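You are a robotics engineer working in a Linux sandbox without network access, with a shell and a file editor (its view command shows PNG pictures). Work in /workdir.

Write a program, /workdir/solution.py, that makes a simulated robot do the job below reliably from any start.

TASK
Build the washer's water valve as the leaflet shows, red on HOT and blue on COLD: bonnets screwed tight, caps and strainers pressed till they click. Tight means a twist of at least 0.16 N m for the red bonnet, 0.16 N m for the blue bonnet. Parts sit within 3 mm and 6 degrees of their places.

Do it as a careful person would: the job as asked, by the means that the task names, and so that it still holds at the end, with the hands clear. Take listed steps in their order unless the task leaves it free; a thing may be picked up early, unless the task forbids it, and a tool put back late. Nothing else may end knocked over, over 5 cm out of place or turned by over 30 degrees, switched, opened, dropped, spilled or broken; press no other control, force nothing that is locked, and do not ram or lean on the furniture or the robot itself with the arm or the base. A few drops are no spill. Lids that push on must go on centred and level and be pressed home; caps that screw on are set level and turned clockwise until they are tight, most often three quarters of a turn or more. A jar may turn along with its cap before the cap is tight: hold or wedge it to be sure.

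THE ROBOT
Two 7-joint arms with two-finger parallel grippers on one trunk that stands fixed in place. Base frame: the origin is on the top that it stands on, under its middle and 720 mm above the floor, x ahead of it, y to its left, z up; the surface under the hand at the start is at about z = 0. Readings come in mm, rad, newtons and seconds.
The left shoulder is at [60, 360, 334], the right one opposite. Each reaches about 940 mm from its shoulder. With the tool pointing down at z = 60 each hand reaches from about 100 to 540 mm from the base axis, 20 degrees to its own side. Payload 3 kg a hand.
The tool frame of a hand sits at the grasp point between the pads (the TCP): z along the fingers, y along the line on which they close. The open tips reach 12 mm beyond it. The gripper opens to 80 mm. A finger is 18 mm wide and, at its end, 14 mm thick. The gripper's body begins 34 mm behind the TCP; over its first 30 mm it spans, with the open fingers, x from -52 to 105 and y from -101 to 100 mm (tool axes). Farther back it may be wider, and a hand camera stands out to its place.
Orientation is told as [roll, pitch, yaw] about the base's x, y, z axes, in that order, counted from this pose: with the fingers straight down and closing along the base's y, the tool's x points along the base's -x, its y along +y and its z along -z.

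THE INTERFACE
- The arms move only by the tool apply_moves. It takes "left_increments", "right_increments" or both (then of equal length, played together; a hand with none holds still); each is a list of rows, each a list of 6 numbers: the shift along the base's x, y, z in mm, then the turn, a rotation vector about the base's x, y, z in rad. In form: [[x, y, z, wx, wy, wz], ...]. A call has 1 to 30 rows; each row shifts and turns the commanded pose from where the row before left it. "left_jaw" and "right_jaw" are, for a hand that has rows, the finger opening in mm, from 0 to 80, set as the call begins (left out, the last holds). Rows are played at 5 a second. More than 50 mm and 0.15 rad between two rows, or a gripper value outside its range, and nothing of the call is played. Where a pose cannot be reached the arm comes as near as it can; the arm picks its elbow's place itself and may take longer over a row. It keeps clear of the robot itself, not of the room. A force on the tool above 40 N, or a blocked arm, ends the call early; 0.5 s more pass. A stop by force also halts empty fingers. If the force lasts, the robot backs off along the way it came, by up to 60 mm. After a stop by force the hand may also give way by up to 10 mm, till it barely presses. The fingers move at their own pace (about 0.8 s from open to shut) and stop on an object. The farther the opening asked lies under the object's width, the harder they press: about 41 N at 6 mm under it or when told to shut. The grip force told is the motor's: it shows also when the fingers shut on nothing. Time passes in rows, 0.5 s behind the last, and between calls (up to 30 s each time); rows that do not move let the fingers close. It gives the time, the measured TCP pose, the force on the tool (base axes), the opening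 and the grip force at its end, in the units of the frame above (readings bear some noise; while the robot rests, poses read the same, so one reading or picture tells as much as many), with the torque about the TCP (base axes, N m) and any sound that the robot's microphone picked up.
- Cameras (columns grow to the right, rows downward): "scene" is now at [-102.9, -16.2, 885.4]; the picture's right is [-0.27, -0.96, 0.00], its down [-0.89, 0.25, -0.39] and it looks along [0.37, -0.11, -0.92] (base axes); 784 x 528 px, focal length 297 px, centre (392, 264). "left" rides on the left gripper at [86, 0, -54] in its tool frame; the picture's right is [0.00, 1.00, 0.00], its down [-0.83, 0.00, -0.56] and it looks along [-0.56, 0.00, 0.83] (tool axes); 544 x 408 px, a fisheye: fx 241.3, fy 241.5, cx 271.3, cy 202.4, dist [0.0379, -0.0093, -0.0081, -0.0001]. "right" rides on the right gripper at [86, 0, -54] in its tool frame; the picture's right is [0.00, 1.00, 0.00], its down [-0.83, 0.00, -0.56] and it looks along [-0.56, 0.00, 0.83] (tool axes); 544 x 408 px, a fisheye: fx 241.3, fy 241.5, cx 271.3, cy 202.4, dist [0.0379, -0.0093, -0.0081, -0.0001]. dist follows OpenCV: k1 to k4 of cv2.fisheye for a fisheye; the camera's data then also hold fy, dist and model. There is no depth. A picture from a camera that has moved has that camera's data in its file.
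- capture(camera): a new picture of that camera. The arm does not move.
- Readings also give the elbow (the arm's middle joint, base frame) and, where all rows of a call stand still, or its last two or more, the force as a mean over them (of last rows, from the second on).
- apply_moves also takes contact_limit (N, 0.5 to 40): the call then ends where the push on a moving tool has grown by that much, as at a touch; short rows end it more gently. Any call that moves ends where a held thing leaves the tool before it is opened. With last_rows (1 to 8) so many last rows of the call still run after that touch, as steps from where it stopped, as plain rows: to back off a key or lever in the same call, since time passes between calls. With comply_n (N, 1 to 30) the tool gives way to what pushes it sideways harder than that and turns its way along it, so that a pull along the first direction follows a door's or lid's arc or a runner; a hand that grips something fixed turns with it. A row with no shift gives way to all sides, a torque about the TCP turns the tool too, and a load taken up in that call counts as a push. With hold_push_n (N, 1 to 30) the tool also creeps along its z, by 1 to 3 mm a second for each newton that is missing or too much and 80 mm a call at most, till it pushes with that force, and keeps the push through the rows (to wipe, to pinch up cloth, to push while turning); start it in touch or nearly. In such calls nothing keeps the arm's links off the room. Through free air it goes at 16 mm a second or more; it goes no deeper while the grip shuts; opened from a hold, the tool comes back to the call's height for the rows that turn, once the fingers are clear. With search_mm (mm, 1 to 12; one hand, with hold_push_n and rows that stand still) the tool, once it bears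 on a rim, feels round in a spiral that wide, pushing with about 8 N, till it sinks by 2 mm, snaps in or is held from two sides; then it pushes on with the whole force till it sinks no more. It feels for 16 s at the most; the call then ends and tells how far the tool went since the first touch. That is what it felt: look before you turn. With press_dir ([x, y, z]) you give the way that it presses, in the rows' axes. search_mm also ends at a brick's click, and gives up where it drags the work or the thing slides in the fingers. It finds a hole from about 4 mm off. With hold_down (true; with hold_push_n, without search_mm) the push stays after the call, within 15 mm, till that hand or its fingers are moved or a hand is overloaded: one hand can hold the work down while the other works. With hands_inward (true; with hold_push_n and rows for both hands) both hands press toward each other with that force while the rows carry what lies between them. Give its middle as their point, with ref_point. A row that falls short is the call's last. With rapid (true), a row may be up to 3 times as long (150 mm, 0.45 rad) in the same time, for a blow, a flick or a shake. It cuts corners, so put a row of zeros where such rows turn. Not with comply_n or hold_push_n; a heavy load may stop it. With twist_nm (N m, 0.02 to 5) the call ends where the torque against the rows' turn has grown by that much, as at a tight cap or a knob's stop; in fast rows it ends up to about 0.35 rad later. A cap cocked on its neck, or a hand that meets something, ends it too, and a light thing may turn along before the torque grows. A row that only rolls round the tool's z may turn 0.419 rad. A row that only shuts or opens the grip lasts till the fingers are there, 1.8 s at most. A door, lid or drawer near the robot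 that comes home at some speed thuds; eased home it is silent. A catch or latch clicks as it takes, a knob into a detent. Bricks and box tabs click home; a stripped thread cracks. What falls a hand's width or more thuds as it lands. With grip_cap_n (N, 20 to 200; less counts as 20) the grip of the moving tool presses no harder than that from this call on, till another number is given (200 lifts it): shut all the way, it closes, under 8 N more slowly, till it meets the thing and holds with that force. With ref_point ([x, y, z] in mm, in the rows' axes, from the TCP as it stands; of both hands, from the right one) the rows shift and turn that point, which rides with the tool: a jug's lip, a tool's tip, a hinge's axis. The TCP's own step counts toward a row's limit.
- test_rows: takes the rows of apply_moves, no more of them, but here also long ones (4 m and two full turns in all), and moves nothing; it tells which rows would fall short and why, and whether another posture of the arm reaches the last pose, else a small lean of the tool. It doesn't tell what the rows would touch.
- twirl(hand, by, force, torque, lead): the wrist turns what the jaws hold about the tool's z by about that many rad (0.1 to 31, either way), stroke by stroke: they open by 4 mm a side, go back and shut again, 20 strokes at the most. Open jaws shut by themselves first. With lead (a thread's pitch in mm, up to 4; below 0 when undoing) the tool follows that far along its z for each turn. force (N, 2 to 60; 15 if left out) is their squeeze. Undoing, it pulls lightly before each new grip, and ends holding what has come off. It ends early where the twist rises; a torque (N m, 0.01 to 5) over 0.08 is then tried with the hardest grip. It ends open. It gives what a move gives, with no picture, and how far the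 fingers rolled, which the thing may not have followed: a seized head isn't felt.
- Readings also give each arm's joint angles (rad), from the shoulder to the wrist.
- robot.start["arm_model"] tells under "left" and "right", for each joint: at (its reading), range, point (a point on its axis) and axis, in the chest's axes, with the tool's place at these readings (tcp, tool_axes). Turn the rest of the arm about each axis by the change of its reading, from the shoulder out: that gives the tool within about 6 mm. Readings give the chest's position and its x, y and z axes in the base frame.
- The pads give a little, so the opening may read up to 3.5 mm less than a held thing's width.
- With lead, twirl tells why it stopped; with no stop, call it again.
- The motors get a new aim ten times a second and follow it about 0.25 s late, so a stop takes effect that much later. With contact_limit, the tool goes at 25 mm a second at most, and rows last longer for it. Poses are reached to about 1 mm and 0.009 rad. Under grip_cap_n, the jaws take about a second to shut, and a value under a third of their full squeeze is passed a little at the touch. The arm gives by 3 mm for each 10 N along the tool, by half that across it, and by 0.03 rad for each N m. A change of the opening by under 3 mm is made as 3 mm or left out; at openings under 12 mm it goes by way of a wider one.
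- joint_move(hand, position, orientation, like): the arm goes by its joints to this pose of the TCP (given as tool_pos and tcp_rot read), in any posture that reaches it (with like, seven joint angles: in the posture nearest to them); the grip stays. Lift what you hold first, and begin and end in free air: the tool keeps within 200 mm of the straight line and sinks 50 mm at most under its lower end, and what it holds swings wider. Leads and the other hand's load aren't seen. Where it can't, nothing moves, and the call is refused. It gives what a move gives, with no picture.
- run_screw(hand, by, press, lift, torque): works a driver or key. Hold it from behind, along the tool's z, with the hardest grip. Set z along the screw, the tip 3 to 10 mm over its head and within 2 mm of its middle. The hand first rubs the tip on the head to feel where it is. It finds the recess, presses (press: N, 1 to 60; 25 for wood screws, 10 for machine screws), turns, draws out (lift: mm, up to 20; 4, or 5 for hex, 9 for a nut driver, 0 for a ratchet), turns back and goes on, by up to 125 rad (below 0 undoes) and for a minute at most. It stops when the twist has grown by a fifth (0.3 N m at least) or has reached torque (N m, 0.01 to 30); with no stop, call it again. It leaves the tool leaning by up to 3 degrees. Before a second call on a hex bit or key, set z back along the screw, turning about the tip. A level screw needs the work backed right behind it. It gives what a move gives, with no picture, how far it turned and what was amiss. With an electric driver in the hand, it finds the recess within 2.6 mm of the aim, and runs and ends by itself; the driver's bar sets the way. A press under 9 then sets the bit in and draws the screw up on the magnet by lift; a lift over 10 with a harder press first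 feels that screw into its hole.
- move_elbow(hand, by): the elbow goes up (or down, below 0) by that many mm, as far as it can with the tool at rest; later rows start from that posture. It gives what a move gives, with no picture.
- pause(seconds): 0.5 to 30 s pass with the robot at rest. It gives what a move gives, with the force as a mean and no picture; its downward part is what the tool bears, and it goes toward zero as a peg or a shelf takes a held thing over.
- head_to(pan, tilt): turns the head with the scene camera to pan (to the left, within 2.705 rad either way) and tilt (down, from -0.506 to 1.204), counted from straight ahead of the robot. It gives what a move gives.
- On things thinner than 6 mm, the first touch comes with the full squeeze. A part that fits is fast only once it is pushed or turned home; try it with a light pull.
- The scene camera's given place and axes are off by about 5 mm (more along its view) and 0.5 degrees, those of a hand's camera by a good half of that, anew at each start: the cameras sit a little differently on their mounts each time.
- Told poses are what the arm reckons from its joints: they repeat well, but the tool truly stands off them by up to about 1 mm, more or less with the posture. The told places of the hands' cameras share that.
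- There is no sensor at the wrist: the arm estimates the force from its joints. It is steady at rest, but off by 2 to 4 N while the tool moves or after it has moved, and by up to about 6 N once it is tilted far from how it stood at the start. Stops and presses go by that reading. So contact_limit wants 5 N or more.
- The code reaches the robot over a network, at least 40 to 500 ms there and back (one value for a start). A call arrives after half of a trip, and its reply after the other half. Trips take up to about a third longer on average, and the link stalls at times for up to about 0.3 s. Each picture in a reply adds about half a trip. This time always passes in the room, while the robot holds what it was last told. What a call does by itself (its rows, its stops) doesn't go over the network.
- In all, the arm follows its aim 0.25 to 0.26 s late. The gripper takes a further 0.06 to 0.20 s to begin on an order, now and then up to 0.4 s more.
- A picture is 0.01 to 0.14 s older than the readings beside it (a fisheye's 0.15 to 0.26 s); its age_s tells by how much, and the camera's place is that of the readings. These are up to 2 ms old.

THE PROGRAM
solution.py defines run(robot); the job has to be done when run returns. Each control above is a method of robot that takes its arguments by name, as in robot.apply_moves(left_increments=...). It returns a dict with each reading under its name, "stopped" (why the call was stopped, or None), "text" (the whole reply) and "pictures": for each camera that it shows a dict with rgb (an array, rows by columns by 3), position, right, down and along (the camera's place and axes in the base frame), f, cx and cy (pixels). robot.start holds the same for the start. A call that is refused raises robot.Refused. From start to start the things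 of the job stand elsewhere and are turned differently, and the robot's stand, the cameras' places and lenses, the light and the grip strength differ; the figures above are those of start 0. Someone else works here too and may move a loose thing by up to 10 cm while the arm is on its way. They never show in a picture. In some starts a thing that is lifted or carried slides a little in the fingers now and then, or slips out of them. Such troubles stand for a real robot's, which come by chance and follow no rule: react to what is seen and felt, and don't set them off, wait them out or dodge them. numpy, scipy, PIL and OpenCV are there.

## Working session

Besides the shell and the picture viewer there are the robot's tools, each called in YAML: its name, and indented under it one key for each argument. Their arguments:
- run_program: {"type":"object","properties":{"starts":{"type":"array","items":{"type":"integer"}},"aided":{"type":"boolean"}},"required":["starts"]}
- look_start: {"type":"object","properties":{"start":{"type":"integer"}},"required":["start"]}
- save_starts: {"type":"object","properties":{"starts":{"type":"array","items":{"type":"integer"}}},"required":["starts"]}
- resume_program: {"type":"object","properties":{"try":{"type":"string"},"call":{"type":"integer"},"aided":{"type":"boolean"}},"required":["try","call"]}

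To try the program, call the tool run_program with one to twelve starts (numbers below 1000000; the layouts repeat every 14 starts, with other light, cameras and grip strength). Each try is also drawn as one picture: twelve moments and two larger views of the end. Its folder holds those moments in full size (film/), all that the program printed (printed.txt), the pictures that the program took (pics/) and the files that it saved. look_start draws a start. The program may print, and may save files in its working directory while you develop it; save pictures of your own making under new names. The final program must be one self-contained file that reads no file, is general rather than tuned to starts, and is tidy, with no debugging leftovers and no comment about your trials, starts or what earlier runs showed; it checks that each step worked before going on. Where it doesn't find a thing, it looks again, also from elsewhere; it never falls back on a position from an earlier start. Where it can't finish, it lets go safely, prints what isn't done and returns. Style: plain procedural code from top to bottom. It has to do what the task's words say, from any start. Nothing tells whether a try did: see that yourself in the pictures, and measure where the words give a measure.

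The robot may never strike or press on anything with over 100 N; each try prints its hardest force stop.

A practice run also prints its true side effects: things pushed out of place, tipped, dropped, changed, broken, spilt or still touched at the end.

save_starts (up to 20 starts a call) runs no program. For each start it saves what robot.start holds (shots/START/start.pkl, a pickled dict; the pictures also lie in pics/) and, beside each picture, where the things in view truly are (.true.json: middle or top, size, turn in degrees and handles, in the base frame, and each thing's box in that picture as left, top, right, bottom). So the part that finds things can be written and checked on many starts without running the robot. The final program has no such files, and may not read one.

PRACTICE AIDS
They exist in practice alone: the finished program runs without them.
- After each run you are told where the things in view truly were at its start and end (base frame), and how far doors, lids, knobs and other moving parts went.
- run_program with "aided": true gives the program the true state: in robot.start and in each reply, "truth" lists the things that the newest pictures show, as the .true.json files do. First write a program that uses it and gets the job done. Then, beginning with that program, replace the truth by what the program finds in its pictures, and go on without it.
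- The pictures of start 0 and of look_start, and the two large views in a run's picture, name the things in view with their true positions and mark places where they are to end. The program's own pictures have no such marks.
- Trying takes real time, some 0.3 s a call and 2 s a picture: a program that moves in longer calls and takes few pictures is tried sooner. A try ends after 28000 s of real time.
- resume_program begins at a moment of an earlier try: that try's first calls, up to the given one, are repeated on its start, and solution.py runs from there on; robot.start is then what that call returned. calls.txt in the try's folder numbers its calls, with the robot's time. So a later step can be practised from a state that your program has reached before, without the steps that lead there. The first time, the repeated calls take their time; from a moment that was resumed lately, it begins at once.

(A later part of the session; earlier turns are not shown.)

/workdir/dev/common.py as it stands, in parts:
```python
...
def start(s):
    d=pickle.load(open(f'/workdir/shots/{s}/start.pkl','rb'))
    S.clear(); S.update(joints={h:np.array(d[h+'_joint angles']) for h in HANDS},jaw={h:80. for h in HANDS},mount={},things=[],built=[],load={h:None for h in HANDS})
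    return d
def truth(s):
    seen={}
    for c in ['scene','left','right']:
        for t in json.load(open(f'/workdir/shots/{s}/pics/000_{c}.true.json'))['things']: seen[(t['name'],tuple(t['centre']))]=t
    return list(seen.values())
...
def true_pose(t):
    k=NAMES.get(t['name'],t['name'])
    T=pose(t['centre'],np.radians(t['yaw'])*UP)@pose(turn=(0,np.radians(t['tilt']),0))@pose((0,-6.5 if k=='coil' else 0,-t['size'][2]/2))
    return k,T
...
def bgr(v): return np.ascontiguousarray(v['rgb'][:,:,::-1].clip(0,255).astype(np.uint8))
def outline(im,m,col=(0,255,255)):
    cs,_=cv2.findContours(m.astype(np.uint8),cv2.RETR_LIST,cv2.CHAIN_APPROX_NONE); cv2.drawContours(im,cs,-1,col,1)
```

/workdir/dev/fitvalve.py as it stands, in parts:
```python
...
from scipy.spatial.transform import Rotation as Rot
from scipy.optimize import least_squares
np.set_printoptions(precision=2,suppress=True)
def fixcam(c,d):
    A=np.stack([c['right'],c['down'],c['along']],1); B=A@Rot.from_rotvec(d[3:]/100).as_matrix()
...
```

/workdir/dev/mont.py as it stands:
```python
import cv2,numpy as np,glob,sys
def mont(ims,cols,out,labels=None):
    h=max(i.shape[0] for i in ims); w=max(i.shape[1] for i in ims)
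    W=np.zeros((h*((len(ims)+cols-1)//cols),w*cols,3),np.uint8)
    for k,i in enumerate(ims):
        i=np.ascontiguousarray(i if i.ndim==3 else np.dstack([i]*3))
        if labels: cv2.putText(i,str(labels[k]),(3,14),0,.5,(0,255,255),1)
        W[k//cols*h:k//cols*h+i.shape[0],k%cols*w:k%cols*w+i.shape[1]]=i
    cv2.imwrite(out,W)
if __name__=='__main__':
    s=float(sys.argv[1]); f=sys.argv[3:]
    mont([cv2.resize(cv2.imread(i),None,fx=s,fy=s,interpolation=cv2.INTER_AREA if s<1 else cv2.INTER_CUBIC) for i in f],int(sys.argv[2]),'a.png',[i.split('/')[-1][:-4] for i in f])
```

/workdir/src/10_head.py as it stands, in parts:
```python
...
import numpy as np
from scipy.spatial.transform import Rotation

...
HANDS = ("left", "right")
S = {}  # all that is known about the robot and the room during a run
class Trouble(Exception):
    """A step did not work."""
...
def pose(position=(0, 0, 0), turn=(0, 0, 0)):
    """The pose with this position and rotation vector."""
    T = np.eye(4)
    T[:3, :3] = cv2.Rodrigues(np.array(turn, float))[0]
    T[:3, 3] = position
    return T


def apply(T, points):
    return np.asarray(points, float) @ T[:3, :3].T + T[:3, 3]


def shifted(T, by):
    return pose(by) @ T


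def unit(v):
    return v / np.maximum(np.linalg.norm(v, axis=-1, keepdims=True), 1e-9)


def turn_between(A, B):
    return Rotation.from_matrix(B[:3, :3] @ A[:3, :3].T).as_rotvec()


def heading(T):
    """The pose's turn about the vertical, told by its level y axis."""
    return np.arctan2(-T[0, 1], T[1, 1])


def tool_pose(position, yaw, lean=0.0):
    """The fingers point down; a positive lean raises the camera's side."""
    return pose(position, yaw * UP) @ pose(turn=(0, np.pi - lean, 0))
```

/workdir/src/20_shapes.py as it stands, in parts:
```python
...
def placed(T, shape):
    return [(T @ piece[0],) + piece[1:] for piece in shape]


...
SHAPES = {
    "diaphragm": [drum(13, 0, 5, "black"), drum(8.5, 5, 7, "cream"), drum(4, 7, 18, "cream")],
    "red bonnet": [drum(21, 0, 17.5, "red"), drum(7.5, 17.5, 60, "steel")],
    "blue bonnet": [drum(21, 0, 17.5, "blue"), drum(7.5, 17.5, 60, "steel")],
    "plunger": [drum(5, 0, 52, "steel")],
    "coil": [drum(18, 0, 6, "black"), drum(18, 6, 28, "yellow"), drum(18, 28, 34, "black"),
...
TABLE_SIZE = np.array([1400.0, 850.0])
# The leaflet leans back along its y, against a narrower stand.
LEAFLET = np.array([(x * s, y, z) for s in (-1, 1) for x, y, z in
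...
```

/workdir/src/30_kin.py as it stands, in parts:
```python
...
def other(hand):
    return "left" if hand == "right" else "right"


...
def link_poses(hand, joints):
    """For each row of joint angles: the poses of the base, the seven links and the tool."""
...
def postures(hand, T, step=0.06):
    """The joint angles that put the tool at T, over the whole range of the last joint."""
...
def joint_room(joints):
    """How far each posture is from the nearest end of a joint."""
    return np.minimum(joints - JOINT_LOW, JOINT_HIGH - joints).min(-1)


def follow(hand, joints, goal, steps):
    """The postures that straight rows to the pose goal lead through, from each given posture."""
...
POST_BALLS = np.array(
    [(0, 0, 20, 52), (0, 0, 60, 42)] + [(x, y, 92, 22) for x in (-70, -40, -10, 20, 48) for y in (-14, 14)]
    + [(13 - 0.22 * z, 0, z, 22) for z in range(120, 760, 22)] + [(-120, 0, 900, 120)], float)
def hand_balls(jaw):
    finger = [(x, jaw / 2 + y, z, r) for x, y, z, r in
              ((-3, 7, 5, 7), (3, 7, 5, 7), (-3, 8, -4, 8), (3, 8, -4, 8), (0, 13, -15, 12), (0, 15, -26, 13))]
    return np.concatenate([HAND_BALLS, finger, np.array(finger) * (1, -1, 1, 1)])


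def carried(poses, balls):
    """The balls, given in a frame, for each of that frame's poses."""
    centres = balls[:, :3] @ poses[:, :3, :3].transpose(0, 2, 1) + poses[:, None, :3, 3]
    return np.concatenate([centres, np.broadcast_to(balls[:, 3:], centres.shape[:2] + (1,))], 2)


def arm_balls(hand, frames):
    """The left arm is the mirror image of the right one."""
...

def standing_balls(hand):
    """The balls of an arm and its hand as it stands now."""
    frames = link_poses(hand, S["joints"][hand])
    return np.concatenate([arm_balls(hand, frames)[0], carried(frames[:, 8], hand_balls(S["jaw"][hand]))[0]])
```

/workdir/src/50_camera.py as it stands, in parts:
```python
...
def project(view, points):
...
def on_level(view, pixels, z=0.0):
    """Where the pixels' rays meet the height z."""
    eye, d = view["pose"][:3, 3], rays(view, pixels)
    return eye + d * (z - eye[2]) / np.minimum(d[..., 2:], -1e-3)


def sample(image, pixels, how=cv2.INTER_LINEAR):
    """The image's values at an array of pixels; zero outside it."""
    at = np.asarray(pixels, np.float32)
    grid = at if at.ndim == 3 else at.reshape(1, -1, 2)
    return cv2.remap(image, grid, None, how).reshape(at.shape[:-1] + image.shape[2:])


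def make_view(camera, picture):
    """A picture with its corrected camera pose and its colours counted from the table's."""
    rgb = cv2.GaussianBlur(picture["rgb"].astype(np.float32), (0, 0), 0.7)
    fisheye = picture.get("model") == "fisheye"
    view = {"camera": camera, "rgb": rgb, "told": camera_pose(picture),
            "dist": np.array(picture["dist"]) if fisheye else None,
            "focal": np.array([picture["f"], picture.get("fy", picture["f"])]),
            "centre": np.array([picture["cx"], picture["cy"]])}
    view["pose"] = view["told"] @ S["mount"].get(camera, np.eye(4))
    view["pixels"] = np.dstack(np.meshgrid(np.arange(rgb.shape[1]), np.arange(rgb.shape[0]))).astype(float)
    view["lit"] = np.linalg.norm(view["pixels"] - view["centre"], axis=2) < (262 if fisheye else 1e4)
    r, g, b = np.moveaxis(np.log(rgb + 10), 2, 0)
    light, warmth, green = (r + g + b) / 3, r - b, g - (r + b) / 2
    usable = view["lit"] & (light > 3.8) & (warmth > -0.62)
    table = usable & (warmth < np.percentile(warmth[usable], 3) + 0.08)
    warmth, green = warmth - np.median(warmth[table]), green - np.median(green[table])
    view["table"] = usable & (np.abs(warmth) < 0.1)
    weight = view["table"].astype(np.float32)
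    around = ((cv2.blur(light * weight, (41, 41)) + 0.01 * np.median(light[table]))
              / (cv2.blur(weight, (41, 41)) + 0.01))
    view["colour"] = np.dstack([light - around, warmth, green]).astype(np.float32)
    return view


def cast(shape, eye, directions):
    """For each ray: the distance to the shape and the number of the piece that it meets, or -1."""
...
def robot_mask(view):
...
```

View /workdir/a.png

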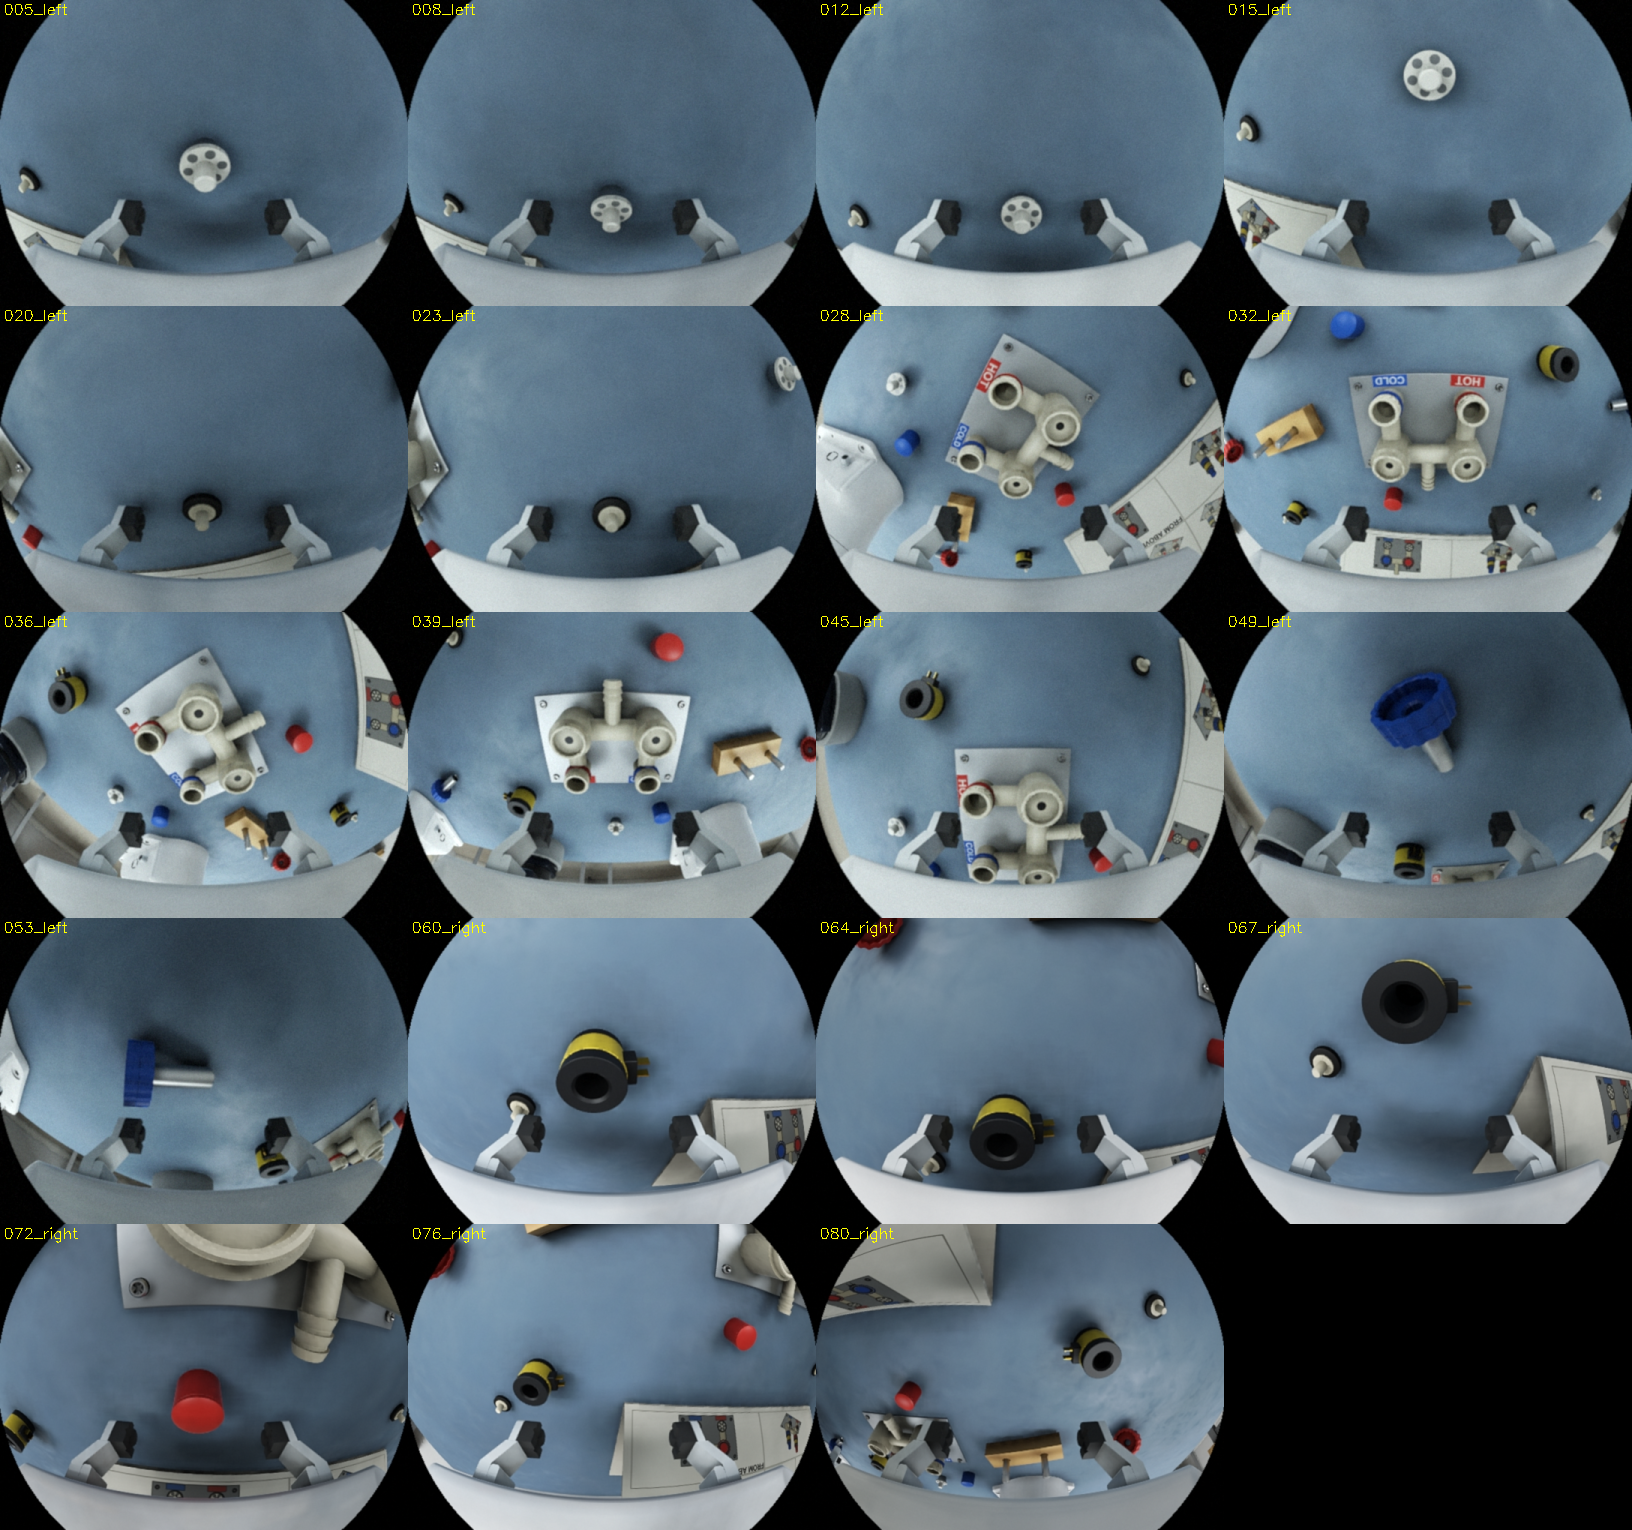

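```bash
cd /workdir; cat runs/005_start26/printed.txt | cut -c1-220 | head -50; head -20 runs/005_start26/calls.txt | cut -c1-250
```

```text
jm left [380, 260, 200] like [ 0.319 -0.43  -0.019  2.898 -0.013  0.674  0.312] got [ 0.311 -0.433 -0.01   2.902 -0.009  0.668  0.312] None 2.2
lin left [402, 198, 25] [401.6, 197.3, 25.1] [ 0.408  0.318  0.017  2.738 -0.08   0.091  0.501] None 3.9
lin left [367, 198, 24] [366.9, 198.8, 24.2] [ 0.45   0.288  0.012  2.836 -0.072  0.012  0.538] None 6.2
lin left [367, 198, 24] [367.2, 197.4, 23.4] [0.117 0.332 0.295 2.637 0.087 0.513 0.326] None 8.9
lin left [442, 198, 45] [442.6, 197.4, 45.5] [ 0.258  0.297  0.112  2.642 -0.131  0.209  0.494] None 11.6
lin left [395, 100, 100] [394.2, 99.5, 99.9] [ 0.319  0.136  0.318  2.653 -0.141  0.356  0.237] None 14.5
lin left [395, 37, 20] [395.4, 37.5, 19.4] [ 0.508  0.463  0.194  2.456 -0.335  0.248  0.483] None 15.8
lin left [395, 37, 20] [394.9, 37.3, 20.2] [ 0.394  0.548  0.33   2.232 -0.164  0.735  0.325] None 18.5
lin left [330, 37, 150] [330.2, 37.1, 150.3] [ 0.394 -0.031  0.483  2.658  0.038  0.511  0.326] None 21.5
lin left [250, -150, 130] [249.9, -150.6, 130.1] [ 0.644  0.367  0.559  2.232 -0.335  0.621  0.393] None 23.4
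lin left [250, -150, 130] [249.7, -149.7, 130.4] [ 0.826  0.33   0.379  2.244 -0.215  0.597  1.37 ] None 27.2
lin left [250, -150, 130] [250.2, -149.7, 130.3] [ 0.476  0.414  0.724  2.225 -0.463  0.649 -0.564] None 32.3
lin left [250, -150, 130] [250.1, -149.8, 130.4] [ 0.302  0.501  0.902  2.21  -0.621  0.707 -1.506] None 36.0
lin left [250, -150, 130] [249.8, -149.6, 130.2] [ 0.576  0.38   0.623  2.236 -0.375  0.623 -0.089] None 40.5
lin left [250, -110, 90] [250.2, -109.0, 89.7] [ 0.723  0.546  0.531  2.03  -0.457  1.114 -0.023] None 42.0
lin left [200, 50, 150] [200.5, 49.2, 150.8] [ 0.62  -0.291  0.613  2.904  0.361  0.497 -0.682] None 45.2
lin left [177, 100, 55] [175.9, 100.2, 55.4] [ 0.49   0.093  0.457  3.004 -0.693  0.075  0.072] None 46.9
lin left [177, 120, 55] [177.3, 114.5, 54.5] [ 0.497  0.082  0.4    3.032 -0.75   0.051 -0.761] None 50.4
lin left [200, 100, 200] [177.3, 114.4, 54.5] [ 0.497  0.082  0.4    3.032 -0.749  0.051 -0.759] None 52.7
lin left [380, 300, 250] [177.3, 114.4, 54.5] [ 0.497  0.082  0.4    3.032 -0.749  0.051 -0.759] None 53.6
jm right [420, -430, 200] like [-0.182 -0.322 -0.011  2.804 -0.006  0.66  -0.188] got [-0.208 -0.323  0.019  2.805  0.009  0.66  -0.195] None 55.2
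lin right [435, -397, 45] [435.8, -397.0, 45.4] [-0.143  0.241  0.031  2.763 -0.059  0.14  -0.054] None 56.7
lin right [405, -397, 30] [404.2, -397.2, 29.9] [-0.084  0.297 -0.016  2.628 -0.052  0.564 -0.049] None 59.4
lin right [475, -397, 50] [474.6, -397.0, 49.9] [-0.103  0.281  0.012  2.651 -0.014  0.206 -0.08 ] None 62.2
lin right [400, -300, 120] [399.2, -300.3, 119.4] [ 0.068 -0.119  0.117  2.902  0.037  0.356  0.15 ] None 65.1
lin right [371, -199, 28] [371.8, -198.9, 27.6] [ 0.377  0.279  0.042  2.819 -0.223  0.049  0.641] None 66.6
lin right [390, -330, 100] [390.1, -329.5, 100.8] [-0.047 -0.072  0.152  2.937  0.056  0.276  0.047] None 69.4
lin right [390, -330, 100] [390.5, -330.0, 100.5] [ 0.211 -0.068 -0.131  2.934 -0.037  0.283 -3.009] None 76.1
1 2.2 s joint_move
2 3.9 s apply_moves
3 5.0 s pause
4 5.2 s capture
5 6.2 s apply_moves
6 7.3 s pause
7 7.5 s capture
8 8.9 s apply_moves
9 10.1 s pause
10 10.2 s capture
11 11.6 s apply_moves
12 12.8 s pause
13 12.9 s capture
14 14.5 s apply_moves
15 15.8 s apply_moves
16 16.9 s pause
17 17.1 s capture
18 18.5 s apply_moves
19 19.7 s pause
20 19.8 s capture
```

```bash
cd /workdir; python3 - <<'E'
s=open('src/20_shapes.py').read()
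a=s.index('# The leaflet leans back')
s=s[:a]+'''# The leaflet is a prism whose face leans back along its y.
LEAFLET = np.array([(x, y, z) for x in (-210, 210) for y, z in ((-96, 0), (55, 265), (96, 0))], float)


'''
open('src/20_shapes.py','w').write(s)
E
cat > src/40_plan.py <<'E'
# ---------------------------------------------------------------- clearance

BEVELS = unit(np.array([(i, j, k) for i in (-1, 0, 1) for j in (-1, 0, 1) for k in (0, 1) if i or j or k]
                       + [(0, -265, 151), (0, 265, 41), (305, -265, 151), (-305, -265, 151)], float))
LOW_THINGS = 62.0  # no loose part stands higher


def ball_gap(balls, others):
    """For each row of balls: the gap to the nearest of the other balls."""
    gaps = (cdist(balls[..., :3].reshape(-1, 3), others[:, :3]) - others[:, 3]).min(1)
    return (gaps.reshape(balls.shape[:2]) - balls[..., 3]).min(1)


def room_gap(balls):
    """For each row of balls: the gap to the wall, to the shelf on it and to the leaflet."""
    p = balls[..., :3]
    wall = S["wall"][3] - p @ S["wall"][:3]
    shelf = np.maximum(wall - 270, 0.87 * (600 + 0.55 * wall - p[..., 2]))
    local = apply(np.linalg.inv(S["leaflet"]), p)
    leaflet = (local @ BEVELS.T - (LEAFLET @ BEVELS.T).max(0)).max(-1)
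    return (np.minimum(np.minimum(wall, shelf), leaflet) - balls[..., 3]).min(1)


def shape_gap(balls, shape):
    """For each row of balls: the gap to a shape that stands on the table."""
    gaps = np.full(balls.shape[:2], 40.0)
    low = balls[..., 2] - balls[..., 3] < 160
    p, gap = balls[low][:, :3], gaps[low] + balls[low][:, 3]
    for T, half, is_round, _ in shape:
        near = np.abs(p - T[:3, 3]).max(1) < half.max() * 1.5 + 100
        if near.any():
            d = np.abs((p[near] - T[:3, 3]) @ T[:3, :3])
            if is_round:
                d = np.stack([np.hypot(d[:, 0], d[:, 1]), 0 * d[:, 0], d[:, 2]], 1)
            gap[near] = np.minimum(gap[near], np.linalg.norm(np.maximum(d - half, 0), axis=1))
    gaps[low] = gap - balls[low][:, 3]
    return gaps.min(1)


def shape_of(thing):
    return placed(thing["pose"], SHAPES[thing["kind"]])


def surroundings(hand, without=(), other_joints=None):
    """What an arm has to keep clear of on the table, and of the robot itself."""
    things = [t for t in S["fixed"] + S["loose"] if not any(t is w for w in without)]
    joints = S["joints"][other(hand)] if other_joints is None else other_joints
    return {"shape": [piece for thing in things for piece in shape_of(thing)],
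            "robot": np.concatenate([POST_BALLS, robot_balls(other(hand), joints, 80)[0]]),
            "foot": robot_balls(hand, S["joints"][hand], 80)[0, :6]}


def hand_spare(around, balls):
    """For each row of a hand's balls: the room that it has to spare."""
    return np.min([shape_gap(balls, around["shape"]) - 2, (balls[..., 2] - balls[..., 3]).min(1) - 1,
                   room_gap(balls) - 14, ball_gap(balls, around["robot"]) - 10,
                   ball_gap(balls, around["foot"]) - 10], 0)


def arm_spare(hand, around, frames):
    """For each posture: the room that the moving links have to spare."""
    balls = arm_balls(hand, frames)[:, 9:]
    return np.min([shape_gap(balls, around["shape"]) - 10, (balls[..., 2] - balls[..., 3]).min(1) - 25,
                   room_gap(balls) - 25, ball_gap(balls, around["robot"]) - 12,
                   ball_gap(balls[:, -9:], around["foot"]) - 10], 0)


def travel_spare(hand, around, joints):
    """The same for postures on the way, where hand and load stay high and point down."""
    frames = link_poses(hand, joints)
    balls = carried(frames[:, 8], np.concatenate([hand_balls(S["jaw"][hand]), S["load"][hand]]))
    return np.min([arm_spare(hand, around, frames), hand_spare(around, balls) - 12,
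                   (balls[..., 2] - balls[..., 3]).min(1) - LOW_THINGS - 8,
                   -100 * (frames[:, 8, 2, 2] + 0.35), 300 * (joint_room(joints) - 0.08)], 0)


# ---------------------------------------------------------------- ways through the joints' space

JOINT_WEIGHT = np.array([1.0, 1.0, 0.8, 0.8, 0.5, 0.5, 0.25])
RANDOM = np.random.default_rng(1)


def joint_distance(a, b):
    return np.linalg.norm((a - b) * JOINT_WEIGHT, axis=-1)


def find_way(hand, goal):
    """Postures to pass from here to the goal: two trees grow till they meet, then corners are cut."""
    around, start = surroundings(hand), S["joints"][hand]
    ends = np.array([start, goal])
    lack = np.minimum(travel_spare(hand, around, ends), 0) - 1.5

    def free_part(a, b):
        line = np.linspace(a, b, int(joint_distance(a, b) / 0.035) + 2)
        allowed = (lack + 25 * joint_distance(line[:, None], ends)).min(1)
        blocked = np.flatnonzero(travel_spare(hand, around, line) < np.minimum(allowed, 0))
        return 1.0 if len(blocked) == 0 else max(blocked[0] - 2, 0) / len(line)

    def grow(tree, target):
        branch = min(tree, key=lambda b: joint_distance(b[-1], target))
        part = free_part(branch[-1], target)
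        if part > 0:
            tree.append(branch + [branch[-1] + part * (target - branch[-1])])
        return part

    trees = [[[start]], [[goal]]]
    met = grow(trees[0], goal) == 1
    for k in range(500):
        if met:
            break
        target = start + RANDOM.random() * (goal - start) + RANDOM.normal(size=7) * min(0.15 + 0.01 * k, 1.0)
        if grow(trees[k % 2], target) > 0:
            met = grow(trees[1 - k % 2], trees[k % 2][-1][-1]) == 1
    if not met:
        raise Trouble(f"no free way for the {hand} arm")
    way = trees[0][-1] + trees[1][-1][-2::-1]
    for _ in range(30 if len(way) > 2 else 0):
        i, j = np.sort(RANDOM.integers(len(way) - 1, size=2))
        a, b = (way[k] + RANDOM.random() * (way[k + 1] - way[k]) for k in (i, j))
        if i < j and free_part(a, b) == 1:
            way = way[:i + 1] + [a, b] + way[j + 1:]
    short = [0]
    while short[-1] < len(way) - 1:
        i = short[-1]
        short.append(next(j for j in range(len(way) - 1, i, -1) if j == i + 1 or free_part(way[i], way[j]) == 1))
    return [way[k] for k in short]


def best_posture(hand, around, tools, near):
    """(cost, posture) at the first tool pose from which straight rows pass all the others, or None."""
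    q = postures(hand, tools[0])
    q = q[joint_room(q) > 0.13]
    if len(q) == 0:
        return None
    spare = arm_spare(hand, around, link_poses(hand, q))
    cost = (joint_distance(q, near) + 0.5 * np.abs(q[:, 2]) + 0.3 * np.abs(q[:, 4])
            + 4 * np.maximum(0.4 - joint_room(q), 0) + 0.05 * np.maximum(25 - spare, 0))
    order = [k for k in np.argsort(cost) if spare[k] > 0]
    order = np.array(order[:: len(order) // 14 + 1], int)
    now = q[order]
    for before, tool in zip(tools, tools[1:]):
        if len(order) == 0:
            break
        steps = int(np.linalg.norm(tool[:3, 3] - before[:3, 3]) / 35 + np.linalg.norm(turn_between(before, tool)) / 0.15)
        way = follow(hand, now, tool, steps + 2)
        frames = link_poses(hand, way.reshape(-1, 7))
        spare = arm_spare(hand, around, frames).reshape(way.shape[:2]).min(1)
        miss = np.linalg.norm(link_poses(hand, way[:, -1])[:, 8, :3, 3] - tool[:3, 3], axis=1)
        room = joint_room(way).min(1)
        cost[order] += 4 * np.maximum(0.3 - room, 0) + 0.05 * np.maximum(15 - spare, 0)
        good = (room > 0.1) & (spare > 0) & (miss < 1) & (np.abs(np.diff(way, axis=1)).max((1, 2)) < 0.35)
        order, now = order[good], way[good, -1]
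    if len(order) == 0:
        return None
    best = order[np.argmin(cost[order])]
    return cost[best], q[best]


E
python3 - <<'E'
s=open('/workdir/src/30_kin.py').read()
a=s.index('def standing_balls')
s=s[:a]+'''def robot_balls(hand, joints, jaw):
    """For each posture: the balls of an arm and its hand."""
    frames = link_poses(hand, joints)
    return np.concatenate([arm_balls(hand, frames), carried(frames[:, 8], hand_balls(jaw))], 1)


'''
open('/workdir/src/30_kin.py','w').write(s)
s=open('/workdir/src/50_camera.py').read()
s=s.replace('standing_balls(hand)','robot_balls(hand, S["joints"][hand], S["jaw"][hand])[0]')
open('/workdir/src/50_camera.py','w').write(s)
s=open('/workdir/src/10_head.py').read()
s=s.replace('from scipy.spatial.transform','from scipy.optimize import least_squares\nfrom scipy.spatial.distance import cdist\nfrom scipy.spatial.transform')
open('/workdir/src/10_head.py','w').write(s)
E
cat > src/45_move.py <<'E'
# ---------------------------------------------------------------- moving

DOWN = pose(turn=(0, np.pi, 0))


def note(reply):
    """Keeps the readings of a reply."""
    for hand in HANDS:
        T = pose(reply[hand + "_tool_pos"])
        T[:3, :3] = Rotation.from_euler("xyz", reply[hand + "_tcp_rot"]).as_matrix() @ DOWN[:3, :3]
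        S["tool"][hand] = T
        S["joints"][hand] = np.array(reply[hand + "_joint angles"])
        S["jaw"][hand] = reply[hand + "_grip_width"]
    return reply


def play(hand, rows, jaw=None, **options):
    options[hand + "_increments"] = np.asarray(rows, float).tolist()
    if jaw is not None:
        options[hand + "_jaw"] = float(jaw)
    return note(S["robot"].apply_moves(**options))


def rows_to(hand, goal, step):
    now = S["tool"][hand]
    shift, turn = goal[:3, 3] - now[:3, 3], turn_between(now, goal)
    count = min(int(max(np.linalg.norm(shift) / step, np.linalg.norm(turn) / 0.12)) + 1, 30)
    return np.tile(np.r_[shift, turn] / count, (count, 1))


def slide(hand, goal, step=25.0, **options):
    """Moves the tool straight to a pose."""
    return play(hand, rows_to(hand, goal, step), **options)


def miss(hand, goal):
    return np.linalg.norm(S["tool"][hand][:3, 3] - goal[:3, 3])


def set_jaw(hand, width, **options):
    return play(hand, np.zeros((3, 6)), width, **options)


def joint_step(hand, joints):
    T = link_poses(hand, joints)[0, 8]
    angles = Rotation.from_matrix(T[:3, :3] @ DOWN[:3, :3]).as_euler("xyz")
    try:
        reply = note(S["robot"].joint_move(hand=hand, position=T[:3, 3].tolist(), orientation=angles.tolist(),
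                                           like=joints.tolist()))
    except S["robot"].Refused as refusal:
        raise Trouble(f"the {hand} arm's move was refused: {refusal}")
    if miss(hand, T) > 12:
        raise Trouble(f"the {hand} arm fell short: {reply['stopped']}")


def is_tame(hand, a, b):
    """Whether joint_move takes the straight way between two postures."""
    p = link_poses(hand, np.linspace(a, b, 9))[:, 8, :3, 3]
    return (np.linalg.norm(p - np.linspace(p[0], p[-1], 9), axis=1).max() < 110
            and p[:, 2].min() > min(p[0, 2], p[-1, 2]) - 25 and joint_distance(a, b) < 1.5)


def travel(hand, goal):
    """Takes the arm to a posture through free air."""
    for _ in range(4):
        way = find_way(hand, goal)[1:]
        while way:
            if not is_tame(hand, S["joints"][hand], way[0]):
                way.insert(0, (S["joints"][hand] + way[0]) / 2)
                continue
            joint_step(hand, way[0])
            if joint_distance(S["joints"][hand], way.pop(0)) > 0.15 and way:
                break
        if not way:
            return
    raise Trouble(f"the {hand} arm leaves its planned way")


def resting_posture(hand):
    """A folded posture that keeps the arm as far from the work as the room allows."""
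    q = np.array([(pan, lift, 0, bend, 0, np.pi - bend + lift, -0.8) for pan in np.arange(-2.6, 2.7, 0.2)
                  for lift in (-0.5, -0.2, 0.1, 0.4) for bend in (1.7, 2.0, 2.3)])
    q[:, 5] = np.pi - q[:, 3] - q[:, 1]
    balls = robot_balls(hand, q, 80)[:, 9:]
    away = np.linalg.norm(balls[..., :2] - S["middle"][:2], axis=2).min(1)
    outside = np.linalg.norm(balls[..., :2] - (0, 0), axis=2).min(1)
    good = (room_gap(balls) > 45) & (ball_gap(balls, POST_BALLS) > 40) & (balls[..., 2].min(1) > 200)
    return q[np.argmax(np.where(good, away + outside - 60 * np.abs(q[:, 0]), -1e4))]


E
```

```text
(no output)
```

```bash
cd /workdir; cat > src/55_edges.py <<'E'
# ---------------------------------------------------------------- fitting shapes to edges
# An edge point is a row: place, direction, and +1 or -1 where its outer or inner side is the lighter one.

def ring_edge(x, y, z, radius, sign=0, count=32):
    a = (np.arange(count) + 0.5) * 2 * np.pi / count
    c, s, zero = np.cos(a), np.sin(a), np.zeros(count)
    return np.stack([x + radius * c, y + radius * s, z + zero, -s, c, zero, sign + zero], 1)


def line_edge(a, b):
    a, b = np.array(a, float), np.array(b, float)
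    count = int(np.sqrt(np.linalg.norm(b - a)) * 1.4) + 1
    along = (np.arange(count)[:, None] + 0.5) / count
    return np.concatenate([a + along * (b - a), np.tile(np.r_[unit(b - a), 0], (count, 1))], 1)


def moved_edges(T, edges):
    return np.concatenate([apply(T, edges[:, :3]), edges[:, 3:6] @ T[:3, :3].T, edges[:, 6:]], 1)


def valve_edges():
    edges = [line_edge((-85, y, 3), (85, y, 3)) for y in (-85, 35)]
    for x in SEAT_X.values():
        side = 85 * np.sign(x)
        edges += [ring_edge(x, 0, 44, 3.75, 1, 24), ring_edge(x, 0, 50, 13.75, 1), ring_edge(x, 0, 50, 16.7, -1),
                  ring_edge(x, INLET_Y, 41, 10.2, 1, 40), ring_edge(x, INLET_Y, 41, 13.7, -1),
                  line_edge((side, -85, 3), (side, 35, 3))]
    return np.concatenate(edges)


def shape_edges(shape, eye):
    """The rims and outlines of a shape as seen from the eye, both in the shape's frame."""
    edges = []
    for T, (a, b, c), is_round, _ in shape:
        if is_round:
            x, y, _ = apply(np.linalg.inv(T), eye)
            own = [ring_edge(0, 0, z, a, 0, int(12 + 1.6 * a)) for z in (-c, c)]
            if np.hypot(x, y) > 1.2 * a:
                for t in np.arctan2(y, x) + np.arccos(a / np.hypot(x, y)) * np.array([-1, 1]):
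                    own.append(line_edge((a * np.cos(t), a * np.sin(t), -c), (a * np.cos(t), a * np.sin(t), c)))
        else:
            corners = np.array([(i * a, j * b, k * c) for i in (-1, 1) for j in (-1, 1) for k in (-1, 1)])
            own = [line_edge(corners[i], corners[i + bit]) for i in range(8) for bit in (1, 2, 4)
                   if not i & bit and np.abs(corners[i] - corners[i + bit]).max() > 5]
        edges.append(moved_edges(T, np.concatenate(own)))
    return np.concatenate(edges)


def in_sight(view, points, shape):
    eye = view["pose"][:3, 3]
    depth, _ = cast(shape, eye, unit(points - eye))
    free = sample((~view["hidden"]).astype(np.uint8), project(view, points), cv2.INTER_NEAREST) > 0
    return free & (depth > np.linalg.norm(points - eye, axis=1) - 0.6)


def find_edges(view, edges, reach):
    """Where the picture shows each edge point: pixel, normal and weight."""
    at = project(view, edges[:, :3])
    normal = unit(project(view, edges[:, :3] + 0.1 * edges[:, 3:6]) - at)[:, ::-1] * (-1, 1)
    steps = np.arange(-reach, reach + 0.01, 0.25)
    profile = sample(view["rgb"], at[:, None] + steps[:, None] * normal[:, None], cv2.INTER_CUBIC)
    slope = np.gradient(profile, axis=1)
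    sign = edges[:, 6:]
    strength = np.where(sign == 0, np.linalg.norm(slope, axis=2) / 1.7, sign * slope.mean(2))
    best = (strength * (1 - 0.4 * (steps / reach) ** 2)).argmax(1).clip(1, len(steps) - 2)
    before, peak, after = (strength[np.arange(len(best)), best + k] for k in (-1, 0, 1))
    offset = steps[best] + (0.125 * (before - after) / np.minimum(before - 2 * peak + after, -1e-6)).clip(-0.5, 0.5)
    clear = (peak > 1.0) & (np.abs(offset) < reach - 0.3)
    return at + offset[:, None] * normal, normal, np.where(clear, np.minimum(peak / 4, 1), 0)


def fit_edges(sights, spread, reaches):
    """The values that lay edges onto the pictures, and the share of the edges that is found there.

    A sight is (edges in their own frame, the shape that may hide them, a function from the values to
    the view and the edges' pose); spread tells how far from zero each value is expected to lie."""
    values, spread = np.zeros(len(spread)), np.array(spread, float)
    for reach in reaches:
        matches = []
        for edges, hiding, placing in sights:
            view, T = placing(values)
            seen = edges[in_sight(view, apply(T, edges[:, :3]), hiding(T))]
            if len(seen):
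                matches.append((placing, seen[:, :3], find_edges(view, moved_edges(T, seen), reach)))
        if not matches:
            return values, 0.0

        def offsets(v):
            return np.concatenate([((project(view, apply(T, points)) - at) * normal).sum(1)
                                   for placing, points, (at, normal, _) in matches for view, T in [placing(v)]])

        weight = np.concatenate([found[2] for _, _, found in matches])
        for _ in range(3):
            off = offsets(values)
            J = np.stack([(offsets(values + 0.01 * step) - off) * 100 for step in np.diag(spread)], 1)
            trust = weight / (1 + (off / (0.22 * reach)) ** 2) / (0.35 * reach) ** 2
            gain = (J.T * trust) @ J + np.eye(len(spread))
            values = values - spread * np.linalg.solve(gain, (J.T * trust) @ off + values / spread)
    return values, np.mean((weight > 0) & (np.abs(offsets(values)) < 0.9))


def nudged(T, values):
    """The pose shifted and turned about its own origin, along the base's axes."""
    out = pose(turn=values[3:]) @ T
    out[:3, 3] = T[:3, 3] + values[:3]
    return out


def valve_sight(placing):
    rest = [piece for thing in S["fixed"][1:] + S["loose"] for piece in shape_of(thing)]
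    return valve_edges(), lambda T: placed(T, SHAPES["valve"]) + rest, placing


def calibrate(hand, views, valve):
    """Fits the camera's place on the hand and the valve's pose to pictures from several sides."""
    def placing(view):
        return lambda v: (dict(view, pose=view["told"] @ pose(v[:3], v[3:6])),
                          nudged(valve, np.r_[v[6:8], 0, 0, 0, v[8]]))

    values, share = fit_edges([valve_sight(placing(view)) for view in views],
                              [3, 3, 4, 0.006, 0.006, 0.006, 4, 4, 0.03], (9, 7, 5, 4, 3, 2, 2))
    return pose(values[:3], values[3:6]), placing(views[0])(values)[1], share


def fit_valve(view, valve):
    values, share = fit_edges([valve_sight(lambda v: (view, nudged(valve, v)))],
                              [1, 1, 0.4, 0.003, 0.003, 0.005], (3, 2, 2))
    return nudged(valve, values), share


def fit_thing(view, kind, T, spread, reaches, frame=np.eye(4)):
    """Refines a thing's pose; the spread is told along the axes of frame, and about its origin."""
    shape = SHAPES[kind]
    edges = shape_edges(shape, apply(np.linalg.inv(T), view["pose"][:3, 3]))
    own = np.linalg.inv(frame) @ T

    def placing(v):
        return view, frame @ pose(v[:3], v[3:]) @ own

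    values, share = fit_edges([(edges, lambda at: placed(at, shape), placing)], spread, reaches)
    return placing(values)[1], share


E
python3 - <<'E'
s=open('/workdir/src/50_camera.py').read()
s=s.replace('''    view["colour"] = np.dstack([light - around, warmth, green]).astype(np.float32)
''','''    view["colour"] = np.dstack([light - around, warmth, green]).astype(np.float32)
    view["hidden"] = robot_mask(view)
''')
open('/workdir/src/50_camera.py','w').write(s)
s=open('/workdir/src/45_move.py').read()
s=s.replace('''    q = np.array([(pan, lift, 0, bend, 0, np.pi - bend + lift, -0.8) for pan in np.arange(-2.6, 2.7, 0.2)
                  for lift in (-0.5, -0.2, 0.1, 0.4) for bend in (1.7, 2.0, 2.3)])
    q[:, 5] = np.pi - q[:, 3] - q[:, 1]
''','''    q = np.array([(pan, lift, 0, bend, 0, np.pi - bend - lift, -0.8) for pan in np.arange(-2.6, 2.7, 0.2)
                  for lift in (-0.5, -0.2, 0.1, 0.4) for bend in (1.7, 2.0, 2.3)])
''')
open('/workdir/src/45_move.py','w').write(s)
s=open('/workdir/dev/common.py').read()
s=s.replace("S.clear(); S.update(joints={h:np.array(d[h+'_joint angles']) for h in HANDS},jaw={h:80. for h in HANDS},mount={},things=[],built=[],load={h:None for h in HANDS})","S.clear(); S.update(joints={},tool={},jaw={},mount={},fixed=[],loose=[],load={h:np.zeros((0,4)) for h in HANDS}); note(d)")
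open('/workdir/dev/common.py','w').write(s)
E
cat > /tmp/t1.py <<'E'
exec(open('dev/common.py').read())
ims=[]
for s in range(14):
    d=start(s); v=make_view('scene',d['pictures']['scene'])
    m=cv2.morphologyEx((v['table']&~v['hidden']).astype(np.uint8),cv2.MORPH_OPEN,np.ones((5,5)))
    n,lab,st,_=cv2.connectedComponentsWithStats(m)
    m=(lab>0)&(st[lab,4]>0.06*st[1:,4].max())
    p=on_level(v,v['pixels'][m])[:,:2].astype(np.float32)
    c,wh,a=cv2.minAreaRect(p)
    print(s,np.round(c),np.round(wh),round(a,1))
    im=bgr(v); outline(im,m); ims.append(cv2.resize(im,None,fx=.5,fy=.5))
mont(ims,4,'a.png')
E
python3 /tmp/t1.py
```

```text
0 [ 358. -134.] [ 842. 1394.] 45.1
1 [ 372. -130.] [ 846. 1407.] 45.4
2 [364. 144.] [1408.  846.] 45.0
3 [ 352. -124.] [ 843. 1387.] 45.2
4 [ 374. -154.] [ 840. 1407.] 44.7
5 [ 374. -164.] [ 837. 1292.] 44.3
6 [390. 168.] [1328.  849.] 45.0
7 [ 354. -140.] [ 847. 1400.] 44.3
8 [ 360. -132.] [ 837. 1386.] 44.9
9 [355. 140.] [1394.  843.] 45.0
10 [ 349. -147.] [ 834. 1395.] 45.5
11 [ 353. -135.] [ 841. 1386.] 44.7
12 [ 355. -107.] [ 844. 1342.] 0.1
13 [ 367. -144.] [ 851. 1411.] 45.5
```

View /workdir/a.png

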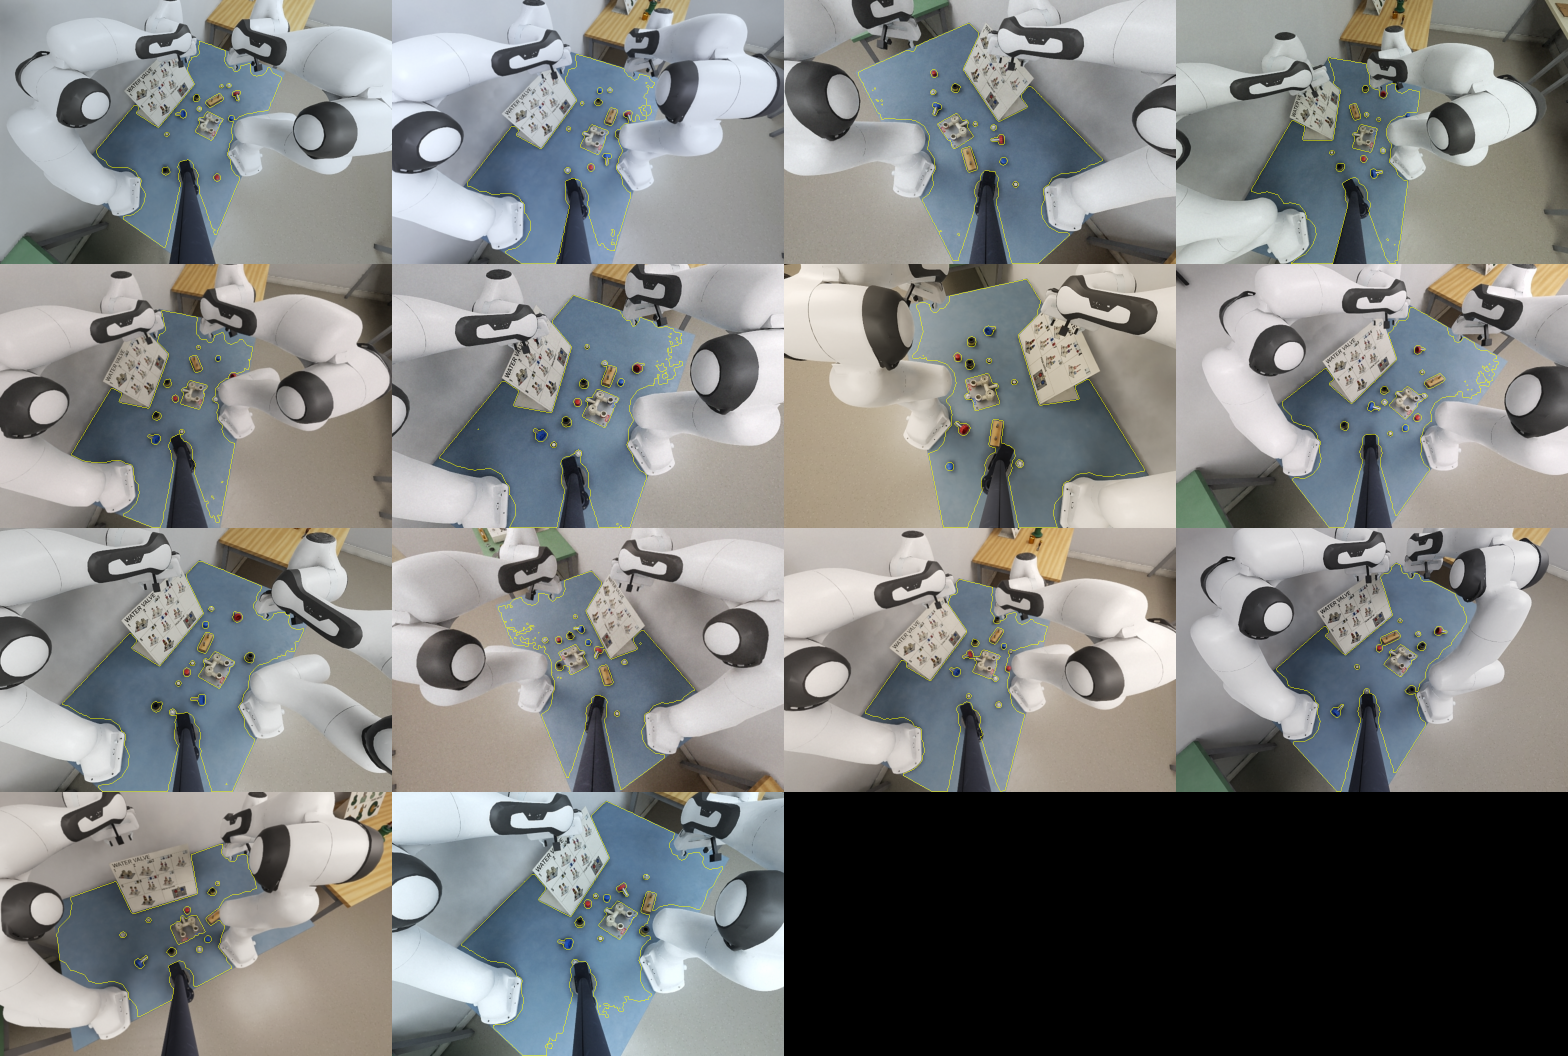

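```bash
cd /workdir; cat > src/70_choose.py <<'E'
# ---------------------------------------------------------------- choosing grips

GRIPS = {  # the tool's height on the upright part, the part's width there, and the jaws' opening round it
    "diaphragm": (20.5, 8, 30), "bonnet": (42, 15, 36), "plunger": (53, 10, 30),
    "coil": (32, 36, 54), "cap": (22, 26, 46), "strainer": (28.5, 10, 32)}
SPINS = np.radians(np.arange(0, 360, 15))
LIFT = 76.0


def family(kind):
    return kind.split()[-1]


def upright_grips(kind, leans):
    """Tool poses on an upright part, in the part's frame."""
    height = GRIPS[family(kind)][0]
    yaws = SPINS[np.abs(np.sin(SPINS)) > 0.8] if kind == "coil" else SPINS
    return [tool_pose((0, 0, height + 9 * abs(np.sin(lean)) + 12 * (np.cos(lean) - 1)), yaw, lean)
            for lean in leans for yaw in yaws]


def spare_above(around, tools, jaw, rise):
    """For each tool pose: the hand's room to spare on its way straight down to it."""
    balls = carried(np.array(tools), hand_balls(jaw))
    return np.min([hand_spare(around, balls + (0, 0, z, 0)) for z in np.linspace(0, rise, 4)], 0)


def best_approach(hand, around, tools, jaw, rise, near, dislike=0.0, enough=4):
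    """(cost, number of the tool pose, posture above it) for those that the hand can come down to."""
    spare = spare_above(around, tools, jaw, rise)
    here = link_poses(hand, near)[0, 8]
    guess = (dislike + 0.06 * np.maximum(8 - spare, 0)
             + 0.1 * np.array([np.linalg.norm(turn_between(here, tool)) for tool in tools]))
    found = []
    for k in np.argsort(guess):
        if spare[k] > 0 and len(found) < enough:
            best = best_posture(hand, around, [shifted(tools[k], rise * UP), tools[k]], near)
            if best:
                found.append((guess[k] + best[0], k, best[1]))
    return sorted(found, key=lambda f: f[0])


E
cat > /tmp/t2.py <<'E'
exec(open('dev/common.py').read())
def setup(s):
    d=start(s); v=make_view('scene',d['pictures']['scene'])
    L=s%14
    yaw={12:-90,2:-135,6:-135,9:-135}.get(L,-45); c={12:(250,-150),2:(283,212),6:(283,212),9:(283,212)}.get(L,(283,-212))
    V=pose((*c,0),np.radians(yaw)*UP)@pose((0,19.5,0))
    S['wall']=np.r_[V[:3,1],V[:3,1]@V[:3,3]+510]; S['middle']=V[:3,3]
    S['fixed']=[dict(kind='valve',pose=V)]
    pl=[]
    for t in truth(s):
        k,T=true_pose(t)
        if k=='leaflet': S['leaflet']=T
        else: S['loose'].append(dict(kind=k,pose=T))
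    return d
if __name__=='__main__':
  ims=[]
  for s in range(14):
    d=setup(s); t0=time.time()
    rest={h:resting_posture(h) for h in HANDS}
    print(s,'rest',rest['left'][[0,1,3]],rest['right'][[0,1,3]])
    for h in HANDS:
        w=find_way(h,rest[h]); print('  way',h,len(w),round(time.time()-t0,1),travel_spare(h,surroundings(h),np.array([w[0],w[-1]])),end='')
        S['joints'][h]=rest[h]
    print()
    out=[]
    for t in S['loose']:
        if t['kind']=='holder': continue
        r=''
        for h in HANDS:
            ar=surroundings(h,[t]); jaw=GRIPS[family(t['kind'])][2]
            for leans in [(0,),(.25,-.25),(.45,-.45)]:
                if 'bonnet' in t['kind']:
                    c=apply(t['pose'],(0,0,30)); c[2]=16
                    tools=[tool_pose(c,heading(t['pose'])+a,l) for a in (0,np.pi) for l in leans]
                else: tools=[t['pose']@g for g in upright_grips(t['kind'],leans)]
                f=best_approach(h,ar,tools,jaw,LIFT,rest[h],enough=1)
                if f: r+=h[0].upper()+('' if leans==(0,) else str(leans[0])); break
        out.append(f"{t['kind']} {t['pose'][0,3]:.0f},{t['pose'][1,3]:.0f}:{r or '!!!!!!!'}")
    print('   ','; '.join(out),round(time.time()-t0,1))
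    v=make_view('scene',d['pictures']['scene']); im=bgr(v); outline(im,v['hidden'],(0,0,255)); ims.append(cv2.resize(im,None,fx=.5,fy=.5))
  mont(ims,4,'a.png')
E
python3 /tmp/t2.py
```

```text
0 rest [-2.4  0.4  1.7] [-2.4  0.4  1.7]Traceback (most recent call last):
  File "/tmp/t2.py", line 22, in <module>
    w=find_way(h,rest[h]); print('  way',h,len(w),round(time.time()-t0,1),travel_spare(h,surroundings(h),np.array([w[0],w[-1]])),end='')
  File "<string>", line 360, in find_way
Trouble: no free way for the left arm
```

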